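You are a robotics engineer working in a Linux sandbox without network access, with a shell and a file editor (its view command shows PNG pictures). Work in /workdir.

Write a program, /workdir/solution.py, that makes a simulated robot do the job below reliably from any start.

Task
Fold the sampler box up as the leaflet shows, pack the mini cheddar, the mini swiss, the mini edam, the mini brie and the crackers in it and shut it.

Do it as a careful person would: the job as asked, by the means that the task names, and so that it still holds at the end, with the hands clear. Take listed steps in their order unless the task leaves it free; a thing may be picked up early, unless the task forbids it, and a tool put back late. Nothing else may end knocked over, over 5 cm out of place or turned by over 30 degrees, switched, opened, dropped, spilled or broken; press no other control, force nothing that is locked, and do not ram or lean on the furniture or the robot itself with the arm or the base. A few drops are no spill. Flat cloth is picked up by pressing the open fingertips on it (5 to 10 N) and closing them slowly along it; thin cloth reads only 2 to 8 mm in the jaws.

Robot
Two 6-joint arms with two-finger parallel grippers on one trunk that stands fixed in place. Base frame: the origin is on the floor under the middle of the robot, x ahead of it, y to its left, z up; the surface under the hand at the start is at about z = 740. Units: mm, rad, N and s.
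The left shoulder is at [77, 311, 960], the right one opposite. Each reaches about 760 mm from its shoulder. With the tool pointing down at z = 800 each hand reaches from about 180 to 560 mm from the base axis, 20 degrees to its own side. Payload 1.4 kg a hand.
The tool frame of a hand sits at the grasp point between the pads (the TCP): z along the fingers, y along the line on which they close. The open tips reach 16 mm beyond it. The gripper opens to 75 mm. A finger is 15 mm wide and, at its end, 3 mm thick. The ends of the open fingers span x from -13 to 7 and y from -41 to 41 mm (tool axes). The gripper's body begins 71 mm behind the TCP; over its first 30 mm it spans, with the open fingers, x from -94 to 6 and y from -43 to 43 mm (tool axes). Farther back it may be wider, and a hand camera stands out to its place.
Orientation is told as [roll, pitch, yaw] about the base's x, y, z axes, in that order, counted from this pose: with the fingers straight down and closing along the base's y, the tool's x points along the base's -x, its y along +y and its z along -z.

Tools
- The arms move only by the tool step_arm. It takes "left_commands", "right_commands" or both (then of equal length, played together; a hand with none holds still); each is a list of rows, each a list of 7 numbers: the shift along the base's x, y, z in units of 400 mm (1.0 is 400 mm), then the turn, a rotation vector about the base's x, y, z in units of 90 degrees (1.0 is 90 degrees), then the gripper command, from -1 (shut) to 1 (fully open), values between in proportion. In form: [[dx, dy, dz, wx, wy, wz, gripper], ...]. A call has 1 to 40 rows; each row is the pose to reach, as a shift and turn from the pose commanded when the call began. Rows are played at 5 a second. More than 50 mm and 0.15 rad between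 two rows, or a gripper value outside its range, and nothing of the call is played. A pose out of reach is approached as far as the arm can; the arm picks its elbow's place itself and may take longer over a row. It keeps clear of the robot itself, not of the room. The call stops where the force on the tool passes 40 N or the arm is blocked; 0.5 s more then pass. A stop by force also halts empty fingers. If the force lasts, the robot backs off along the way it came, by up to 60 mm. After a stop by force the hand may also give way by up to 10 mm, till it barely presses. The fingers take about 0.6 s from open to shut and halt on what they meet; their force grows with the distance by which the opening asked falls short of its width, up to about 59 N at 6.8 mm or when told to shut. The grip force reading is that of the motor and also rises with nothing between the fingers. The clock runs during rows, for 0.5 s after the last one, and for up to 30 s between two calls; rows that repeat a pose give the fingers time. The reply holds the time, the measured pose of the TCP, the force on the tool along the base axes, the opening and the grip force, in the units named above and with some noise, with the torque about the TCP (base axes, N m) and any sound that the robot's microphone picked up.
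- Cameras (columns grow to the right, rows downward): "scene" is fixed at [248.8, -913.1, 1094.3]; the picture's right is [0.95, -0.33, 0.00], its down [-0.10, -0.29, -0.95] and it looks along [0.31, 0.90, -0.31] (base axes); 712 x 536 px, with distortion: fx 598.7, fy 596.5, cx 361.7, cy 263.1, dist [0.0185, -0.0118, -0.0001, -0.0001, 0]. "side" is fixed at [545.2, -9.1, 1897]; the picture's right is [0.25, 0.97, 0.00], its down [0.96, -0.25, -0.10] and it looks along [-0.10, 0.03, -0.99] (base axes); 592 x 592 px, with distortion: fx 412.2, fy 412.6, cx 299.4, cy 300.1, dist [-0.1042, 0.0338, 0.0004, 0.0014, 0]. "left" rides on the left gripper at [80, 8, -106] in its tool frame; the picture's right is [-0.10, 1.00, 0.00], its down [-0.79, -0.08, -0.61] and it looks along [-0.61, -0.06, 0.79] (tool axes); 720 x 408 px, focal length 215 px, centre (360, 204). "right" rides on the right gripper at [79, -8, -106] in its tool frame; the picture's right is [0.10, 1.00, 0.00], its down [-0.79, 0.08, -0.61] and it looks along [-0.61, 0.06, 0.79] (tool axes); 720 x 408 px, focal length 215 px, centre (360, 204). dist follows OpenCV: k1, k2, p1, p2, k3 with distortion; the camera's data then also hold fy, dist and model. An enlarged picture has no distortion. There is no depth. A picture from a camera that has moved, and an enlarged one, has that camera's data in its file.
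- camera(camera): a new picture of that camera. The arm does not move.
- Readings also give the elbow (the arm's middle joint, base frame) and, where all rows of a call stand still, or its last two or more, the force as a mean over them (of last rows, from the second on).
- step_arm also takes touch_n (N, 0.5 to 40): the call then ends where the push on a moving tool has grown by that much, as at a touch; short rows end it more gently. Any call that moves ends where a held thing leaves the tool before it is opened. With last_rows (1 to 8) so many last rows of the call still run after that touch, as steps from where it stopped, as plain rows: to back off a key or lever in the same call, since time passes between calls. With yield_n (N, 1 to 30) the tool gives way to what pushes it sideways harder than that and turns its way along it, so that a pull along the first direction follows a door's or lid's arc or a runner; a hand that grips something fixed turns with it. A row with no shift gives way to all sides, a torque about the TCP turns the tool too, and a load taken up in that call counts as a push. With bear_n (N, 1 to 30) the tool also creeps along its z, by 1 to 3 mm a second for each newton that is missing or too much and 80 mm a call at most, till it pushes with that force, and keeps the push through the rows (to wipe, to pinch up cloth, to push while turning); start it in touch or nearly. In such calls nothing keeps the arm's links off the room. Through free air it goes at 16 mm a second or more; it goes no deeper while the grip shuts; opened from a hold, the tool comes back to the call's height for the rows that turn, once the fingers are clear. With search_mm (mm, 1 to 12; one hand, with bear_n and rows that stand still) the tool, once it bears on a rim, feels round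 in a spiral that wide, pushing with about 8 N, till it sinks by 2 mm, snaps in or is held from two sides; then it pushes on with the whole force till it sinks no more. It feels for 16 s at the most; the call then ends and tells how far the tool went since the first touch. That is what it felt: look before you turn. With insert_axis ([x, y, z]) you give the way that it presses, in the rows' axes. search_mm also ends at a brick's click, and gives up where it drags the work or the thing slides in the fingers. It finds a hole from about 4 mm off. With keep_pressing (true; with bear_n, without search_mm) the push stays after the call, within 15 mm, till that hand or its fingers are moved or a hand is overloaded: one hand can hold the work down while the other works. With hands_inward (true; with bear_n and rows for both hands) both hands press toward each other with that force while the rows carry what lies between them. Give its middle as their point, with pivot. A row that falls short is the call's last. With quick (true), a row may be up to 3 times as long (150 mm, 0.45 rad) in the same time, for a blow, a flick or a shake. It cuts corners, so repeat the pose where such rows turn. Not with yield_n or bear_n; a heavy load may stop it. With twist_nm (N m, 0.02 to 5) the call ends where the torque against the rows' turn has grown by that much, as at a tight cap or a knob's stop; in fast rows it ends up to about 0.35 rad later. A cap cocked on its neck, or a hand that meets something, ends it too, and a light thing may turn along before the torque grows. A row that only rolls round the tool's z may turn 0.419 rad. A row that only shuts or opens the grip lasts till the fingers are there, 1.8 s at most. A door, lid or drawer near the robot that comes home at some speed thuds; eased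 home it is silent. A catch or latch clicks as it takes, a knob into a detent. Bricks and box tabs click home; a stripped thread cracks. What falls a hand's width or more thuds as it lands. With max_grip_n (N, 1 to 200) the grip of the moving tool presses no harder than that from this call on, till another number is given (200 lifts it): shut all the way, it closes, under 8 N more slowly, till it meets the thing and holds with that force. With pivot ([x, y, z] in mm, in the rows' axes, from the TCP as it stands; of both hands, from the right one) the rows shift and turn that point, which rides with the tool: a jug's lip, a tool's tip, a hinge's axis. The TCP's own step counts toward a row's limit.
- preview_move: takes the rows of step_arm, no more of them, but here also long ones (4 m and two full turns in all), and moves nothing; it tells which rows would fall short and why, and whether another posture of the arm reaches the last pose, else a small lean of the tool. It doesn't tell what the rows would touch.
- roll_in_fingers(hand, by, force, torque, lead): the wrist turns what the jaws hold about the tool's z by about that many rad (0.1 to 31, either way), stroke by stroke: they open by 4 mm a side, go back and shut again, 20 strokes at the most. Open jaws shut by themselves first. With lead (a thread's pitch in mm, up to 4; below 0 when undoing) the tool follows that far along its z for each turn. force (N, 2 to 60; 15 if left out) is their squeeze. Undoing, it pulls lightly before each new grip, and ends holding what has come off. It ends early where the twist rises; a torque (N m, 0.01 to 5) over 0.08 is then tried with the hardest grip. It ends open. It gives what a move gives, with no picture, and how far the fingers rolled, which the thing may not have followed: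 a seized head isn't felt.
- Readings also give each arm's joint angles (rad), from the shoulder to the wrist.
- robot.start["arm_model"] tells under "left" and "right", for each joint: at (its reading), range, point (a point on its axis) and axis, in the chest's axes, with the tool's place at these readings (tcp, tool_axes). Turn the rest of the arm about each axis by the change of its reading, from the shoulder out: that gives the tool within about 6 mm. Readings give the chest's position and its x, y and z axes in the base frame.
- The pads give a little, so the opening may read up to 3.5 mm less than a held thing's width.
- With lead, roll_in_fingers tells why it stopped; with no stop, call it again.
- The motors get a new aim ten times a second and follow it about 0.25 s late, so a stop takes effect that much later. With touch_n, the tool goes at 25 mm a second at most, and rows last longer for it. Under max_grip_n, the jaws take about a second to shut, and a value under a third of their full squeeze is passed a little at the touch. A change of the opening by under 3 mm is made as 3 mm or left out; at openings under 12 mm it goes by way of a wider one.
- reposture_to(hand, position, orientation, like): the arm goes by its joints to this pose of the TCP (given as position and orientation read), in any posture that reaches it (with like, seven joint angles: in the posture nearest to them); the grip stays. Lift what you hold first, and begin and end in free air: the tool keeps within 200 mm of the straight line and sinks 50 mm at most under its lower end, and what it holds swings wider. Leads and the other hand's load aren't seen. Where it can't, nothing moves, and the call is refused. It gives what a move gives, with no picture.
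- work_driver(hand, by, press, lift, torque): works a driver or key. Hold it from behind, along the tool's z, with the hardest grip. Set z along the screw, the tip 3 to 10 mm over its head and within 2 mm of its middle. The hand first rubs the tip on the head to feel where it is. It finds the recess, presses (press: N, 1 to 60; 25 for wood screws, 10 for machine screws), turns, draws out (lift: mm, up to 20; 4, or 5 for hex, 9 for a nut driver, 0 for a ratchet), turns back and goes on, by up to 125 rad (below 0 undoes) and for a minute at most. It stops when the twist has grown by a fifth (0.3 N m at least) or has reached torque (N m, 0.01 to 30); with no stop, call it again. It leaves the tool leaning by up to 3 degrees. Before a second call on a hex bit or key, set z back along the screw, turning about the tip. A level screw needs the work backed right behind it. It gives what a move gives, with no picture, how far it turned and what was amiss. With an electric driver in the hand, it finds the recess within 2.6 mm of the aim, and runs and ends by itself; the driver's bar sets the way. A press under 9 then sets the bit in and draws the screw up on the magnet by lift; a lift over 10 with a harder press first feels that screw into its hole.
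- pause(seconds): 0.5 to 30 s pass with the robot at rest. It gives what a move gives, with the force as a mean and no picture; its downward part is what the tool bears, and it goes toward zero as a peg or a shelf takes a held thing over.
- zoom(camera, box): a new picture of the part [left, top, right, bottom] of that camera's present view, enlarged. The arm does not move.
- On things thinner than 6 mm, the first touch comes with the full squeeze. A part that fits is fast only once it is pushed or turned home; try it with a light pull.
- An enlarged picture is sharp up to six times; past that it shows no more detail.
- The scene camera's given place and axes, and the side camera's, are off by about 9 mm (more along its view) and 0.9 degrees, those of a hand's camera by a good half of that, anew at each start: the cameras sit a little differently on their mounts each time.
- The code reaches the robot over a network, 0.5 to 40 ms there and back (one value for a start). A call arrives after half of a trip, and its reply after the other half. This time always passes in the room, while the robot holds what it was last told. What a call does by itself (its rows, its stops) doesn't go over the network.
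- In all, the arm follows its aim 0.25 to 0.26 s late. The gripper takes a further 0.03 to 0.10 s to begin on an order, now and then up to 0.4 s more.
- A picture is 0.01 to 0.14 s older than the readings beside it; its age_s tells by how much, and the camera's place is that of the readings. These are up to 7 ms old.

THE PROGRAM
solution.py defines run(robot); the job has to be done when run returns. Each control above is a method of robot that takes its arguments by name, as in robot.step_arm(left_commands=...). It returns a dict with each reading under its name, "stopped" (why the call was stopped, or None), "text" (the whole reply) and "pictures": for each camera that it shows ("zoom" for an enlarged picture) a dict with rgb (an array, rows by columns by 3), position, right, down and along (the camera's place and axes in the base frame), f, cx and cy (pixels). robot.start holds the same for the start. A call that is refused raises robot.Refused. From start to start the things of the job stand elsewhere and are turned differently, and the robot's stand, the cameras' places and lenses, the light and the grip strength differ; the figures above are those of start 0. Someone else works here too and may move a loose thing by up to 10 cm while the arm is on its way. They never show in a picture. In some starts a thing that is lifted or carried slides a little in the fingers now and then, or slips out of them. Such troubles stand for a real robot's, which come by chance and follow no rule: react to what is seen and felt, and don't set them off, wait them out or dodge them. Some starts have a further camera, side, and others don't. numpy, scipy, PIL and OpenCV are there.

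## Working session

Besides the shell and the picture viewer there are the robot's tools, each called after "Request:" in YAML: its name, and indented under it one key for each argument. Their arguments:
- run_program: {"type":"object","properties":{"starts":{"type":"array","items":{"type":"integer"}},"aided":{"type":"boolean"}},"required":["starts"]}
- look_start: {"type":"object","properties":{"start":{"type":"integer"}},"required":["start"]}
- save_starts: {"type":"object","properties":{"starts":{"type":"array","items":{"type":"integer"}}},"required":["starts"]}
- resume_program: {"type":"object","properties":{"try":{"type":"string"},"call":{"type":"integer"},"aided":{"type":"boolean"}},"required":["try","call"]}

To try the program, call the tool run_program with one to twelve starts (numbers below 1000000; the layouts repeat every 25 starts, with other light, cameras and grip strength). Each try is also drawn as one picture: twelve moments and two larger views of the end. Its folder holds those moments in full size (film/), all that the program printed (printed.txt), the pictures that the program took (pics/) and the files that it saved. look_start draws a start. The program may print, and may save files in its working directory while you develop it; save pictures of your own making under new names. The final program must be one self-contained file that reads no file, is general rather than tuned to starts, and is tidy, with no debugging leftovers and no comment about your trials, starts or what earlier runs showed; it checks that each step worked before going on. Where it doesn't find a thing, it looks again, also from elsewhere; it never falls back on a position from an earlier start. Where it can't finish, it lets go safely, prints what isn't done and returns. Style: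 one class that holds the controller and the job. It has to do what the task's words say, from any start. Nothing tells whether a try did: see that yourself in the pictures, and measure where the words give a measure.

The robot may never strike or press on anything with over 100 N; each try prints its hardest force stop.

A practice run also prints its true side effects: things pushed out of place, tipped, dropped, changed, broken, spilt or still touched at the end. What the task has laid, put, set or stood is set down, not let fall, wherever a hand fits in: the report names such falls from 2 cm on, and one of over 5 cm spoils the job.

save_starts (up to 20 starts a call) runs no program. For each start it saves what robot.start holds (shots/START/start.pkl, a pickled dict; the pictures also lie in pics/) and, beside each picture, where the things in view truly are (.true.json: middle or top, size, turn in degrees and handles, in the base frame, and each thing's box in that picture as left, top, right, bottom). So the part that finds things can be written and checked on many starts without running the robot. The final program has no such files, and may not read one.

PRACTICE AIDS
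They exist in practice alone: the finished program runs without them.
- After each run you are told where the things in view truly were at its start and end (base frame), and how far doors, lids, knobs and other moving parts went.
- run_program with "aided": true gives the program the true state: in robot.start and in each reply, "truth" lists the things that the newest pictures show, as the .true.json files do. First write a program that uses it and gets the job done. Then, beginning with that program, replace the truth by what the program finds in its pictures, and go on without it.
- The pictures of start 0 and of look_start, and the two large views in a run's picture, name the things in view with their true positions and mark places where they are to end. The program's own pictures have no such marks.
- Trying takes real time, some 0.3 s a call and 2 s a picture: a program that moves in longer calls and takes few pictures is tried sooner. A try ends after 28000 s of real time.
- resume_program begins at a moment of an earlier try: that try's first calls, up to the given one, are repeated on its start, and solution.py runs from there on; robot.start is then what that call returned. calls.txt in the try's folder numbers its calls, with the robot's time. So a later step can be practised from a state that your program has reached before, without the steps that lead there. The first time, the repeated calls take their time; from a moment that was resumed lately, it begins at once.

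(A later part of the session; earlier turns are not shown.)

```bash
cd /workdir; cat src/sight.py
```

```text
from strokes import *


class Sight(Strokes):
    # ---- calibration

    def survey(self):
        """Find the blank, and from it the joints' offsets and the cameras' true places."""
        for _ in range(4):
            self.find_blank()
            before = self.sight_blank(self.fixed[-1])
            sightings = []
            for h in HANDS:
                for q in self.survey_postures(h):
                    with suppress(Setback):
                        self.travel(h, q, 75.0, 2)
                        sightings.append((h, self.joints(h) - self.arms[h].offset, self.sight_blank(h, close=False)))
                self.stand_by(h)
            after = self.sight_blank(self.fixed[-1])
            origin = frame_at(self.place)[1]
            if before and after and norm((origin - before.t) @ before.R - (origin - after.t) @ after.R) < 2.5:
                if self.calibrate_arms([sighting for sighting in sightings if sighting[2]]):
                    break
        else:
            raise Setback("the cameras could not be calibrated")
        for name in self.fixed:
            fit = self.sight_blank(name)
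            if fit:
                self.mounts[name] = (fit.R, fit.t)
        self.find_furniture()

    def find_blank(self):
        for h in HANDS:
            self.play({h: (self.commands_for(h, self.joint_line(h, self.joints(h), self.parked(h))), 75.0)}, 1)
        self.place, match = locate_blank([self.look(name) for name in self.fixed])
        if match < 0.5:
            self.place, match = locate_blank([self.look(name) for name in self.cameras])
        for name in self.cameras:
            self.gains[name] = self.gains.get(name, 1.0) * colour_gains(*self.look(name), self.place)
        self.find_furniture()

    def find_furniture(self):
        names = self.fixed if len(self.fixed) > 1 else self.cameras
        self.table, leaflet = locate_furniture([self.view(name) for name in names], self.place)
        self.furniture = [] if leaflet is None else [leaflet_block(leaflet)]

    def survey_postures(self, h, count=7, n=3000):
        """Varied postures from which the hand's camera sees much of the blank."""
        axes, origin = frame_at(self.place)
        side, draw = np.sign(self.arms[h].points[0][1]), partial(self.chance.uniform, size=(n, 1))
        p = vec(draw(260, 500), side * draw(-40, 260), TABLE + draw(80, 170))
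        R = turn(vec(draw(-0.5, 0.5), draw(-0.5, 0.5), 0)) @ turn(draw(-3, 3) * UP) @ DOWN
        q, room = inverse(self.arms[h], p, R)
        eye = p + R @ self.mounts[h][1]
        x, y, z = np.moveaxis((origin + FLAT_POINTS[::6] @ axes.T - eye[:, None]) @ (R @ self.mounts[h][0]), -1, 0)
        seen = ((abs(x) < 1.55 * z) & (y > -0.85 * z) & (y < np.where(abs(x) < 0.8 * z, -0.05, 0.85) * z)).mean(1)
        options = q[(room > 0.15) & (eye[:, 2] > TABLE + 130) & (seen > 0.45)]
        options = options[self.transit_room(h, options, 75.0) > 40]
        chosen = [options.mean(0)]
        for _ in range(count):
            chosen.append(options[norm((options[:, None] - np.array(chosen)) * [1.5, 1, 1, 1.3, 1.5, 0.6]).min(1).argmax()])
        return sorted(chosen[1:], key=lambda q: q[5])

    def sight_blank(self, name, close=True):
        """Where a camera must be for the flat blank to lie at its supposed place."""
        axes, origin = frame_at(self.place)
        picture, pose = self.look(name, origin + FLAT_POINTS @ axes.T if close else None, 30)
        seen, _ = locate_blank([(picture, pose)], near=self.place)
        fit = fit_camera_to_blank(picture, pose, seen)
        if fit:
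            spin = axes @ frame_at(seen)[0].T
            both = np.kron(np.eye(2), spin)
            return changed(fit, R=spin @ fit.R, t=spin @ (fit.t - frame_at(seen)[1]) + origin, information=both @ fit.information @ both.T)

    def calibrate_arms(self, sightings):
        """Fit the blank's place, the joints' offsets, the stands and the cameras' mounts; odd sightings are left out."""
        origin = frame_at(self.place)[1]
        scatter = np.diag([0.4 ** 2] * 3 + [rad(0.15) ** 2] * 3)
        scales = np.r_[40, 40, rad(4), np.tile(np.r_[rad([0.7, 1.3, 1.0, 2, 1.5, 2.5]), 3, 3, 3, rad([0.35] * 3), 7, 3, 3, rad([0.2, 0.4])], 2)]

        def unpack(x, h):
            own, foot = x[3 + 17 * HANDS.index(h):][:17], self.arms[h].points[0]
            lean = turn(vec(own[15], own[16] + STAND_LEAN, 0))
            return (changed(self.arms[h], offset=own[:6], stand=(lean, foot + own[12:15] - lean @ foot)),
                    (turn(own[9:12]) @ self.mounts[h][0], self.mounts[h][1] + own[6:9]))

        def misfit(scaled):
            x, out = scaled * scales, [scaled]
            spin, models = turn(UP * x[2]), {h: unpack(x, h) for h in HANDS}
            for (h, q, fit), root in zip(sightings, roots):
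                arm, (R, t) = models[h]
                p, tool = forward(arm, q + arm.offset)[:2]
                seen = spin @ (fit.t - origin) + origin + x[:3] * LEVEL
                out.append(root @ np.r_[p + tool @ t - seen, turn_of(tool @ R @ (spin @ fit.R).T)])
            return np.concatenate(out)

        while all(sum(sighting[0] == h for sighting in sightings) >= 4 for h in HANDS):
            roots = [np.linalg.cholesky(np.linalg.inv(scatter + 4 * np.linalg.inv(fit.information))).T for _, _, fit in sightings]
            result = least_squares(misfit, np.zeros(len(scales)), loss="soft_l1", f_scale=2.0)
            self.errors = errors = norm(result.fun[len(scales):].reshape(-1, 6))
            if errors.max() < 7:
                x = result.x * scales
                self.place = self.place + x[:3]
                for h in HANDS:
                    self.arms[h], self.mounts[h] = unpack(x, h)
                    self.stands[h] = self.arms[h].stand
                return True
            del sightings[errors.argmax()]
        return False

    # ---- watching

    def view(self, name, points=None):
        picture, pose = self.look(name, points)
        return changed(study(picture, pose, norm(pose[1] - frame_at(self.place)[1])), loose=name in HANDS)

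    def view_of_goods(self, name, weight=1.0, points=None):
        view, balls = self.view(name, points), [arm_balls(self.arms[h], self.joints(h)) for h in HANDS]
        hidden = hidden_by(view, [np.concatenate(part) for part in zip(*balls)], self.furniture)
        return SimpleNamespace(picture=view.picture, pose=view.pose, goods=item_evidence(view, self.frames(), hidden), weight=weight)

    def box_corners(self, margin=25.0):
        points = np.vstack([t + np.c_[PANELS[name].outline, np.zeros(len(PANELS[name].outline))] @ R.T for name, (R, t) in self.frames().items()])
        return np.vstack([points + margin * shift for shift in (AHEAD, -AHEAD, ACROSS, -ACROSS, UP)])

    def is_shut(self):
        return min(self.angles["back"], self.angles["lid"], self.angles["flap"] + 12) > 84

    def observe(self):
        """Stand by and see where the box and the goods are, and how far each crease is folded."""
        self.stand_by()
        self.find_box()
        if not self.is_shut():
            self.find_goods()

    def find_box(self):
        for _ in range(3):
            guess, views = self.place, [self.view(name, self.box_corners()) for name in self.cameras]
            self.place, self.angles = meaning(track_box(views, state_of(guess, self.angles)))
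            if norm(self.place - guess) < 20:
                break
        rolled = self.angles["top"] + self.angles["inner"] > 165
        self.latched = self.angles["front"] > 80 and (self.latched or self.clicked or rolled)
        if self.latched:
            self.angles.update(dict.fromkeys(("front", *EARS[:2]), 90.0), top=80.0, inner=100.0)
            self.angles.update({side: np.clip(self.angles[side], 86, 90) for side in SIDES})

    def outlooks(self):
        """More and more views of the table: first from where the cameras are, then from a hand that goes looking."""
        tray = self.spot("base", *np.array(list(product((-120, 120), (-120, 120), (0, 50)))).T[..., None])
        yield [self.view_of_goods(name, 1.0, points) for name in self.fixed for points in (None, tray)[:1 + bool(self.packed)]]
        yield [self.view_of_goods(h, 0.4) for h in HANDS]
        for h, bearing in product(HANDS, (-25, 50)):
            foot = self.arms[h].points[0]
            heading = bearing * np.sign(foot[1])
            point = foot * LEVEL + 370 * turn(UP * rad(heading))[:, 0] + (TABLE + 215) * UP
            self.travel(h, inverse(self.arms[h], point, hand_axes(ACROSS, pitch=20, skew=heading))[0], 75.0, 1)
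            yield [self.view_of_goods(name, 0.7) for name in (h, *self.fixed)]

    def find_goods(self):
        """An item that is hidden stays where it was last seen, and a packed one goes with the box unless it is clearly seen elsewhere."""
        self.items.update({name: placed_on(self.place, spot) for name, spot in self.packed.items()})
        views = []
        for more in self.outlooks():
            views += more
            found = locate_items(views, self.items, self.table)
            if all(score > 0.8 or name in self.packed for name, (_, score) in found.items()):
                break
        for name, (place, score) in found.items():
            if score > (1.2 if name in self.packed else 0 if name in self.items else 0.5):
                self.note(name, place)
            elif name not in self.packed:
                self.items.pop(name, None)
        self.stand_by()

    def note(self, name, place):
        self.items[name], spot = place, seen_from(self.place, place)
        self.packed.pop(name, None)
        if self.latched and np.abs(spot[:2]).max() < 88:
            self.packed[name] = spot

    def confirm(self, h, tip, item=None):
        """See with a hand's own camera that its work is in place, and correct the arm's model by the little that it seems off."""
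        if item:
            old = self.items[item]
            place, score = fit_item([self.view_of_goods(h)], item, old)
            turns, pivot = len(ITEMS[item].turns), frame_at(old)[1]
            shift, spin = (place - old) * LEVEL, UP * wrapped(turns * (place[2] - old[2])) / turns
            if score < 0.3 or norm(shift) > 14 or norm(spin) > rad(12):
                raise Moved(f"the {item} has moved")
        else:
            pivot, (shift, spin, match) = tip, fit_to_box(self.view(h), state_of(self.place, self.angles), tip, self.chance)
            if match < 0.15 or norm(shift) > 10:
                raise Moved("the box has moved")
            shift, spin = shift / 2, spin / 2
        back, (R, t) = turn(-spin), self.arms[h].stand
        self.arms[h].stand = (back @ R, back @ (t - shift - pivot) + pivot)
```

```bash
cd /workdir; cat src/job.py
```

```text
from sight import *

ENOUGH = 0.85
EARS_SPLAYED = -28.0


class Job(Sight):
    # ---- carrying strokes out

    def arrive(self, stroke, item=None):
        """Bring the hand over the work, and see that the work is still where it was."""
        self.working = stroke.hand
        self.travel(stroke.hand, stroke.q[0], stroke.keys[0].gap, 2)
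        self.confirm(stroke.hand, stroke.keys[2].tip, item)

    def approach(self, stroke):
        """From over the work to the stroke's second key, just clear of it."""
        h, near = stroke.hand, stroke.keys[1]
        self.follow({h: [near]}, 1, 3)
        self.settle(h, near)
        if norm(self.miss(h, near)) > 14:
            raise Setback("the hand is held off its way")

    def begin(self, stroke, pin=None):
        self.arrive(pin or stroke)
        if pin:
            self.approach(pin)
            self.follow({pin.hand: pin.keys[2:3]})
            self.follow({pin.hand: pin.keys[3:]})
            self.arrive(stroke)
        self.approach(stroke)
        return stroke.hand, stroke.keys

    def finish(self, stroke, pin=None, **angles):
        self.angles.update(angles)
        self.stand_by(stroke.hand)
        if pin:
            self.withdraw(pin.hand, 65 * UP)
            self.stand_by(pin.hand)

    def lift(self, name, stroke):
        h, keys = self.begin(stroke)
        self.follow({h: keys[2:3]})
        for attempt in range(4):
            nip = keys[16:29] if attempt else keys[3:16]
            self.follow({h: nip[:1]}, 1)
            self.follow({h: nip[1:2]}, 4, max_grip_n=15)
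            self.follow({h: nip[2:-2]})
            held = self.gap(h) > FLAT_FOLDS[name.strip("+-")][0] - 10
            self.follow({h: nip[-2:]}, 1)
            if attempt and held:
                break
        self.follow({h: keys[-1:]})
        self.finish(stroke, **{name: rest_angle(LIFT_TOP)})

    def fold(self, name, top, stroke, pin):
        h, keys = self.begin(stroke, pin)
        self.follow({h: keys[2:7]})
        self.follow({h: keys[7:-7]}, every=2, patience=2, max_grip_n=15)
        self.follow({h: keys[-7:-4]}, every=2, most=10, patience=2)
        self.settle(h, keys[-5], 2.5, 2, False, 10)
        self.trim[h] = self.trim[h] / 3
        self.follow({h: keys[-4:]}, every=2)
        self.finish(stroke, pin, **{**dict.fromkeys(subtree(name), EARS_SPLAYED), name: rest_angle(top)})

    def fold_ear(self, name, top, stroke, pin):
        h, keys = self.begin(stroke, pin)
        self.follow({h: keys[2:-4]}, every=2, patience=1, most=4)
        self.follow({h: keys[-4:-3]}, 3, max_grip_n=7)
        self.follow({h: keys[-3:]})
        self.finish(stroke, pin, **{name: rest_angle(top)})

    def raise_front(self, stroke, pin):
        h, keys = self.begin(stroke, pin)
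        self.follow({h: keys[2:6]})
        self.follow({h: keys[6:]}, every=3)
        self.finish(stroke, pin, front=33, top=3, inner=27)

    def crease_top(self, stroke):
        h, keys = self.begin(stroke)
        self.follow({h: keys[2:3]}, 1, 3)
        self.settle(h, keys[2])
        self.follow({h: keys[3:4]}, 4, max_grip_n=45)
        self.follow({h: keys[4:-2]}, 0, 3, most=5)
        self.follow({h: keys[-2:-1]}, 2)
        self.follow({h: keys[-1:]})
        self.finish(stroke, front=30, top=rest_angle(CREASED), inner=12)

    def roll(self, stroke, pin):
        h, keys = self.begin(stroke, pin)
        self.follow({h: keys[2:-5]}, every=2, most=5, patience=1, max_grip_n=55)
        self.trim[h] = np.zeros(6)
        self.follow({h: keys[-5:-4]}, 3)
        self.follow({h: keys[-5:-4]}, 3, max_grip_n=15)
        self.follow({h: keys[-4:-3]}, 2)
        self.follow({h: keys[-3:-2]}, 1)
        self.follow({h: keys[-2:]})
        self.finish(stroke, pin, front=90, top=78, inner=102)

    def seat_tabs(self, stroke):
        h, keys = self.begin(stroke)
        self.follow({h: keys[2:3]}, 1, 4)
        self.follow({h: keys[3:4]}, 5, max_grip_n=11)
        self.follow({h: keys[4:5]}, 3)
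        self.follow({h: keys[5:6]}, 1)
        self.follow({h: keys[6:7]}, 2)
        self.follow({h: keys[7:]})
        self.finish(stroke)

    def press_tabs(self, stroke):
        h, keys = self.begin(stroke)
        for k in keys[2:-2]:
            self.follow({h: [k]}, 2)
            if norm(self.miss(h, k)) > 8:
                raise Setback("the fingers are off the wall's top")
            if self.clicked:
                break
        self.follow({h: keys[-2:]})
        self.finish(stroke)

    def prop(self, stroke, pin):
        h, keys = self.begin(stroke, pin)
        self.follow({h: keys[2:3]}, 1, 4)
        self.follow({h: keys[3:4]}, 4, max_grip_n=6)
        self.follow({h: keys[4:-2]}, every=4)
        self.follow({h: keys[-2:-1]}, 2)
        self.follow({h: keys[-1:]})
        self.finish(stroke, pin, back=15, lid=-3)

    def swing(self, stroke, pin):
        h, keys = self.begin(stroke, pin)
        self.follow({h: keys[2:]}, every=4)
        self.finish(stroke, pin, back=32, lid=0)

    def brace(self, stroke, last=-2):
        self.approach(stroke)
        self.follow({stroke.hand: stroke.keys[2:last]}, 1, 3)

    def shut(self, closer, front_brace, tuck, back_brace):
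        rear, h, bent = closer.hand, tuck.hand, "tilt" in closer.pick
        self.arrive(front_brace)
        self.brace(front_brace)
        self.arrive(closer)
        self.approach(closer)
        self.follow({rear: closer.keys[2:-2 if bent else None]}, 0, 4, patience=1)
        self.angles.update(back=90, lid=closer.keys[-1].angles["lid"])
        self.follow({h: front_brace.keys[-2:]})
        self.travel(h, tuck.q[0], tuck.keys[0].gap, 2)
        self.brace(tuck, 3)
        if not bent:
            self.withdraw(rear, -45 * closer.keys[-1].R[:, 2])
            self.travel(rear, back_brace.q[0], 0.0, 2)
            self.brace(back_brace)
        *_, braced, away, over = (closer if bent else back_brace).keys
        for attempt in range(3):
            keys = [raised(k, -1.5 * attempt, 3 * attempt * self.outward("back"), k.step) for k in tuck.keys]
            for k in keys[3:9]:
                self.follow({h: [k], rear: [changed(braced, push=braced.push - k.push * [1, 1, 0, 0, 0, 0])]}, 1, 3, most=4)
            self.trim[h] = self.trim[h] / 3
            for k in keys[9:-2]:
                self.follow({h: [k], rear: [braced]}, 1)
            if self.miss(h, tuck.keys[-3])[2] < 4:
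                break
        self.follow({h: tuck.keys[-2:]})
        self.follow({rear: [away, over]})
        self.angles.update(lid=90, flap=90)
        self.stand_by()

    def shift(self, goal, stroke):
        h, keys = self.begin(stroke)
        self.follow({h: keys[2:3]}, 1, 4)
        self.follow({h: keys[3:4]}, 4, max_grip_n=25)
        self.follow({h: keys[4:-2]}, 0, 3)
        self.settle(h, keys[-3], 1.5, 2)
        self.place = goal
        self.follow({h: keys[-2:-1]}, 2)
        self.follow({h: keys[-1:]})
        self.finish(stroke)

    def fetch(self, name, stroke):
        self.arrive(stroke, name)
        self.approach(stroke)
        self.follow({stroke.hand: stroke.keys[2:]})
        self.items[name] = stroke.pick["goal"]
        self.finish(stroke)

    def carry(self, name, pick, put):
        h, down = pick.hand, pick.keys[2]
        self.arrive(pick, name)
        self.approach(pick)
        self.follow({h: [down]}, 1, 4)
        self.follow({h: [changed(down, opening=0)]}, 16, max_grip_n=5)
        if self.gap(h) < 15:
            raise Setback(f"the {name} was missed")
        self.carrying = name
        try:
            self.follow({h: [changed(pick.keys[0], opening=0)]})
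            self.set_down(name, put)
        except Setback as setback:
            if self.carrying and "left the tool" not in str(setback):
                self.set_down(name, pick)
            raise
        finally:
            self.carrying = None
        self.finish(put)

    def set_down(self, name, stroke):
        h, (over, near, down) = stroke.hand, (changed(k, opening=0) for k in stroke.keys)
        self.travel(h, stroke.q[0], 0.0, 2)
        self.follow({h: [near]}, 1, 3)
        self.settle(h, near)
        self.follow({h: [down]}, 1, 4)
        self.carrying, opening = None, self.gap(h) + 8
        self.note(name, stroke.pick["place"])
        self.follow({h: [changed(down, opening=opening)]}, 3)
        self.follow({h: [changed(k, opening=opening) for k in (near, over)]})

    def retreat(self):
        """Let go, back out along the fingers and stand by."""
        for h in (self.working, OTHER[self.working]) * 2:
            p, R = self.pose(h)
            with suppress(Setback):
                if p[2] < TABLE + 150:
                    gripping = self.reply[h + "_finger_force"] > 2 and self.gap(h) > 1
                    self.withdraw(h, -35 * R[:, 2], 35 * UP, gap=min(self.gap(h) + 20 * gripping, 75))
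            with suppress(Setback):
                self.stand_by(h)
        for h in HANDS:
            if not self.is_parked(h, 0.3):
                with suppress(Setback):
                    self.escape(h)

    # ---- deciding what to do

    def attempt(self, label, plan, action, *arguments, most=10):
        """Carry a plan out, unless it has none or has failed too often."""
        if self.tries(label) >= most:
            raise Stuck(label)
        self.tried.setdefault(label, []).append(plan.strokes)
        if not plan.strokes:
            raise Setback(f"no way to {label}")
        try:
            action(*arguments, *plan.strokes)
        except Moved:
            self.tried[label].pop()
            raise

    def tries(self, label):
        return len(self.tried.get(label, ()))

    def afresh(self, label):
        """The present knowledge, to plan other strokes with than those that were tried for a step."""
        return self.supposing(shunned=[stroke for strokes in self.tried.get(label, ()) for stroke in strokes])

    def panel_step(self, name, top, home):
        if self.angles[name] > 14:
            return step("fold the " + name, home, lambda job: job.plan_fold(name, top), partial(self.fold, name, top))

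        def plan(job):
            lift, then = job.plan_lift(name), job.supposing(angles={**job.angles, name: 22}).plan_fold(name, top)
            return changed(min(lift, then, key=lambda p: p.score), strokes=lift.strokes)

        return step("lift the " + name, home, plan, partial(self.lift, name))

    def folding_steps(self):
        """The steps that the leaflet allows next; none once the box is folded up."""
        a = self.angles

        def x_for(side):
            return 432 if self.outward(side)[0] < 0 else 400

        sides = [side for side in SIDES if a[side] < 77 and all(a[ear] < 30 for ear in subtree(side)[1:])]
        if sides:
            return [self.panel_step(side, 152, (x_for(side), 30)) for side in sides]
        ears = [ear for ear in EARS if a[ear] < (72 if "front" in ear else 80) and a["back"] < 8]
        if ears:
            return [step("fold the " + ear, (x_for(PANELS[ear].parent), 20), lambda job, ear=ear: job.plan_ear(ear, 175),
                         partial(self.fold_ear, ear, 175)) for ear in ears]
        if not self.latched:
            if sum(a[name] for name in ROLLED) < 14:
                return [step("lift the inner wall", (432, 110), lambda job: job.plan_lift("inner"), partial(self.lift, "inner"))]
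            if a["front"] < 18 and a["top"] < 25:
                return [step("raise the front wall", (425, 110), lambda job: job.plan_front(job.raise_options), self.raise_front)]
            if a["top"] < 35:
                return [step("crease the wall's top", (425, 110), lambda job: job.plan_alone(job.crease_options), self.crease_top)]
            return [step("roll the front wall", (425, 110), lambda job: job.plan_front(job.roll_options), self.roll)]
        if not self.clicked and self.tries("press the tabs home") > self.tries("seat the tabs") < 3:
            return [step("seat the tabs", (425, 110), lambda job: job.plan_alone(job.seat_options), self.seat_tabs)]
        if not self.clicked and self.tries("press the tabs home") < 4:
            return [step("press the tabs home", (425, 110), lambda job: job.plan_alone(job.press_options), self.press_tabs)]
        if a["back"] < 8:
            wings = [wing for wing in WINGS if a[wing] < 84]
            if wings:
                return [self.panel_step(wing, 172, (425, 110)) for wing in wings]
            if a["flap"] < 48:
                return [self.panel_step("flap", 106, (425, 110))]
            return [step("raise the lid", (425, 110), lambda job: job.plan_prop(), self.prop)]
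        if a["back"] < 24:
            return [step("fold the back wall", (425, 110), lambda job: job.plan_swing(), self.swing)]
        return []

    def home_place(self, home, dx=0.0, dy=0.0, dyaw=0.0):
        """The box square to the robot, with its lid to the side where it is now."""
        side = np.sign(self.outward("front")[1])
        return np.array([home[0] + dx, side * (home[1] + dy), self.place[2] + wrapped(np.pi * (side > 0) + rad(dyaw) - self.place[2])])

    def room_at(self, place, points):
        """Free room between points and the box at a place."""
        return np.min([block_room(panel_block(name, frame), points) for name, frame in panel_frames(place, self.angles).items()], 0)

    def fit_places(self, home):
        """Places near home where the box lies on the table and clear of the leaflet, the nearest first."""
        offsets = sorted(product((0, 14, -14, 28, -28, -42), (0, 40, -40), (0, 10, -10)), key=lambda d: norm(np.divide(d, (14, 35, 5))))
        for place in (self.home_place(home, *offset) for offset in offsets):
            corners = self.supposing(place=place).box_corners(12)
            if place[0] > self.table[0][0] + 85 and all(block_room(block, corners).min() > 0 for block in self.furniture):
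                yield place

    def is_near(self, place):
        return (np.abs(place - self.place) < (16, 40, rad(7))).all()

    def advance(self, steps):
        """Do one of the steps, or first make room for it or bring the box to where it can be done."""
        steps = [changed(s, plan=lambda job, s=s: s.plan(job.afresh(s.label))) for s in steps]
        plan, chosen = max(((s.plan(self), s) for s in steps), key=lambda pair: pair[0].score)
        if plan.margin < ENOUGH or not self.is_near(self.home_place(chosen.home)):
            bare = self.supposing(items={})
            free, chosen = max(((s.plan(bare), s) for s in steps), key=lambda pair: pair[0].score)
            if self.standing_walls() and self.tries("make way to " + chosen.label) < 3:
                best, goal = plan_of(), None
                for place in islice(self.fit_places(chosen.home), 20):
                    there = min(chosen.plan(bare.supposing(place=place)), bare.plan_shift(np.linspace(self.place, place, 4)),
                                key=lambda p: p.score)
                    if there.score > best.score:
                        best, goal = there, place
                    if there.margin >= ENOUGH and there.score > 1.5:
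                        break
                if best.score > free.score + 0.8 or goal is not None and not self.is_near(goal):
                    return self.bring_box(goal, "make way to " + chosen.label)
            plan = chosen.plan(self)
            if plan.margin < min(ENOUGH, free.margin - 0.15):
                tips = np.array([k.tip for stroke in free.strokes for k in stroke.keys])
                return self.set_aside(min(self.items, key=lambda name: norm(tips - frame_at(self.items[name])[1]).min()))
        self.attempt(chosen.label, plan, chosen.action)

    def bring_box(self, goal, label):
        places = np.linspace(self.place, goal, 4)
        for name in self.unpacked():
            centre = frame_at(self.items[name])[1][None] + UP * ITEM_HEIGHT / 2
            if min(self.room_at(place, centre)[0] for place in places[1:]) < 42:
                return self.set_aside(name)
        self.attempt(label, self.afresh(label).plan_shift(places), self.shift, goal)

    def unpacked(self):
        return [name for name in ITEMS if name in self.items and name not in self.packed]

    def room_for(self, name, points):
        """Free room round points of the table for an item; none near the table's edges."""
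        points = points + UP * ITEM_HEIGHT / 2
        inside = (points[..., :2] > self.table[0] + 50).all(-1) & (points[..., :2] < self.table[1] - 50).all(-1)
        return inside * np.min([self.room_at(self.place, points), *(block_room(block, points) for block in self.obstacles(name))], 0)

    def spare_places(self, name):
        """Clear places within reach; crosswise to the arm is best, as an item can then be taken either way round."""
        places = {}
        for h in HANDS:
            foot = self.arms[h].points[0]
            rings = [(radius, rad(bearing) * np.sign(foot[1])) for radius in (300, 370, 440, 500, 560) for bearing in range(-38, 75, 7)]
            points = np.array([foot * LEVEL + TABLE * UP + radius * turn(UP * heading)[:, 0] for radius, heading in rings])
            for point, (_, heading), room in zip(points, rings, self.room_for(name, points)):
                cost = 0.002 * norm(point[:2] - self.items[name][:2]) + 0.08 * max(65 - room, 0)
                for yaw in (0, 60, 90, 120, 180, -60, -90, -120) if room > 45 else ():
                    places[point[0], point[1], heading + rad(yaw)] = cost + 0.008 * abs(abs(yaw) - 90)
        return places

    def set_aside(self, name):
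        """Put an item beyond the ends of the blank, or as nearly so as there is room."""
        side = np.sign(self.outward("front")[1])

        def short(place):
            return max(min(side * place[1] + 430, 400 - side * place[1]), 0)

        least = np.clip(short(self.items[name]) - 20, 0, 60)
        self.relocate(name, {place: cost + 0.05 * short(place) for place, cost in self.spare_places(name).items() if short(place) <= least})

    def relocate(self, name, places):
        plan = self.plan_move(name, places)
        if plan.margin > 0.6:
            return self.attempt("move the " + name, plan, self.carry, name, most=6)
        self.attempt("fetch the " + name, self.plan_fetch(name), self.fetch, name, most=5)

    def plan_fetch(self, name):
        """The best slide toward an arm, along a clear way, to where the item can be grasped."""
        start, strokes = frame_at(self.items[name])[1], []
        for h in HANDS:
            foot, goals = self.arms[h].points[0], {}
            for way, bearing in product((50, 90, 130, 180, 230), range(-75, 76, 15)):
                path = start + np.linspace(0.3, 1, 6)[:, None] * way * (turn(UP * rad(bearing)) @ unit((foot - start) * LEVEL))
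                if self.room_for(name, path).min() > 40:
                    goals[(*path[-1, :2], self.items[name][2])] = (0.012 * max(norm((foot - path[-1]) * LEVEL) - 500, 0)
                                                                   + 0.003 * way + 0.008 * abs(bearing))
            good = self.graspable(h, name, goals)
            strokes += self.fetch_options(h, name, {goal: cost + 2 * (goal not in good) for goal, cost in goals.items()})
        return best_alone(strokes)

    def slots(self, name):
        """Free places for an item in the box: the cheddar's is in the middle, and the wedges point to it."""
        axes, origin = frame_at(self.place)
        near = -np.sign(axes[0, 0])
        spots = {"cheddar": [(-11 * near, 0, 0)], "crackers": [(41 * near, y, 0) for y in (48, -48)]}.get(
            name, [(41 * sx, y, 90 - 90 * sx) for sx in (1, -1) for y in (48, -48)])
        places = [(*(origin + axes @ [x, y + 1.5, 0])[:2], self.place[2] + rad(yaw + extra)) for x, y, yaw in spots for extra in ITEMS[name].turns]
        return {place: 0.0 for place in places if all(norm(other[:2] - place[:2]) > 30 for n, other in self.items.items() if n != name)}

    def pack(self, name):
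        """Lay an item in the box, or first to where a hand can take it the way that a free slot needs."""
        goal = next(self.fit_places((400, 20)), self.place)
        if not self.is_near(goal) and self.tries("make way to pack") < 3:
            return self.bring_box(goal, "make way to pack")
        plan = self.plan_move(name, self.slots(name), packed=True)
        if plan.margin > 0.6:
            return self.attempt("pack the " + name, plan, self.carry, name)
        places, good = self.spare_places(name), set()
        for h in HANDS:
            grips = {tuple(o.pick["grip"]): 0 for o in self.grasp_options(h, name, self.slots(name), packed=True) if o.margin > 0.8}
            good |= self.graspable(h, name, places, grips)
        self.relocate(name, {place: places[place] for place in good})

    def work(self):
        """Do the next thing that the job needs; False once there is none."""
        self.observe()
        if self.is_shut():
            return False
        steps = self.folding_steps()
        if steps:
            self.advance(steps)
        elif len(self.items) < len(ITEMS):
            self.attempt("find all the goods", plan_of(), None, most=2)
        elif self.unpacked():
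            self.pack(self.unpacked()[0])
        else:
            self.advance([step("shut the lid", (405, 20), lambda job: job.plan_shut(), self.shut)])
        return True

    def run(self):
        try:
            self.survey()
            self.loop()
        except (Setback, Stuck) as reason:
            print("Not done:", reason)

    def loop(self):
        for _ in range(150):
            try:
                if not self.work():
                    return
            except Setback:
                self.retreat()
        raise Stuck("too many setbacks")
```

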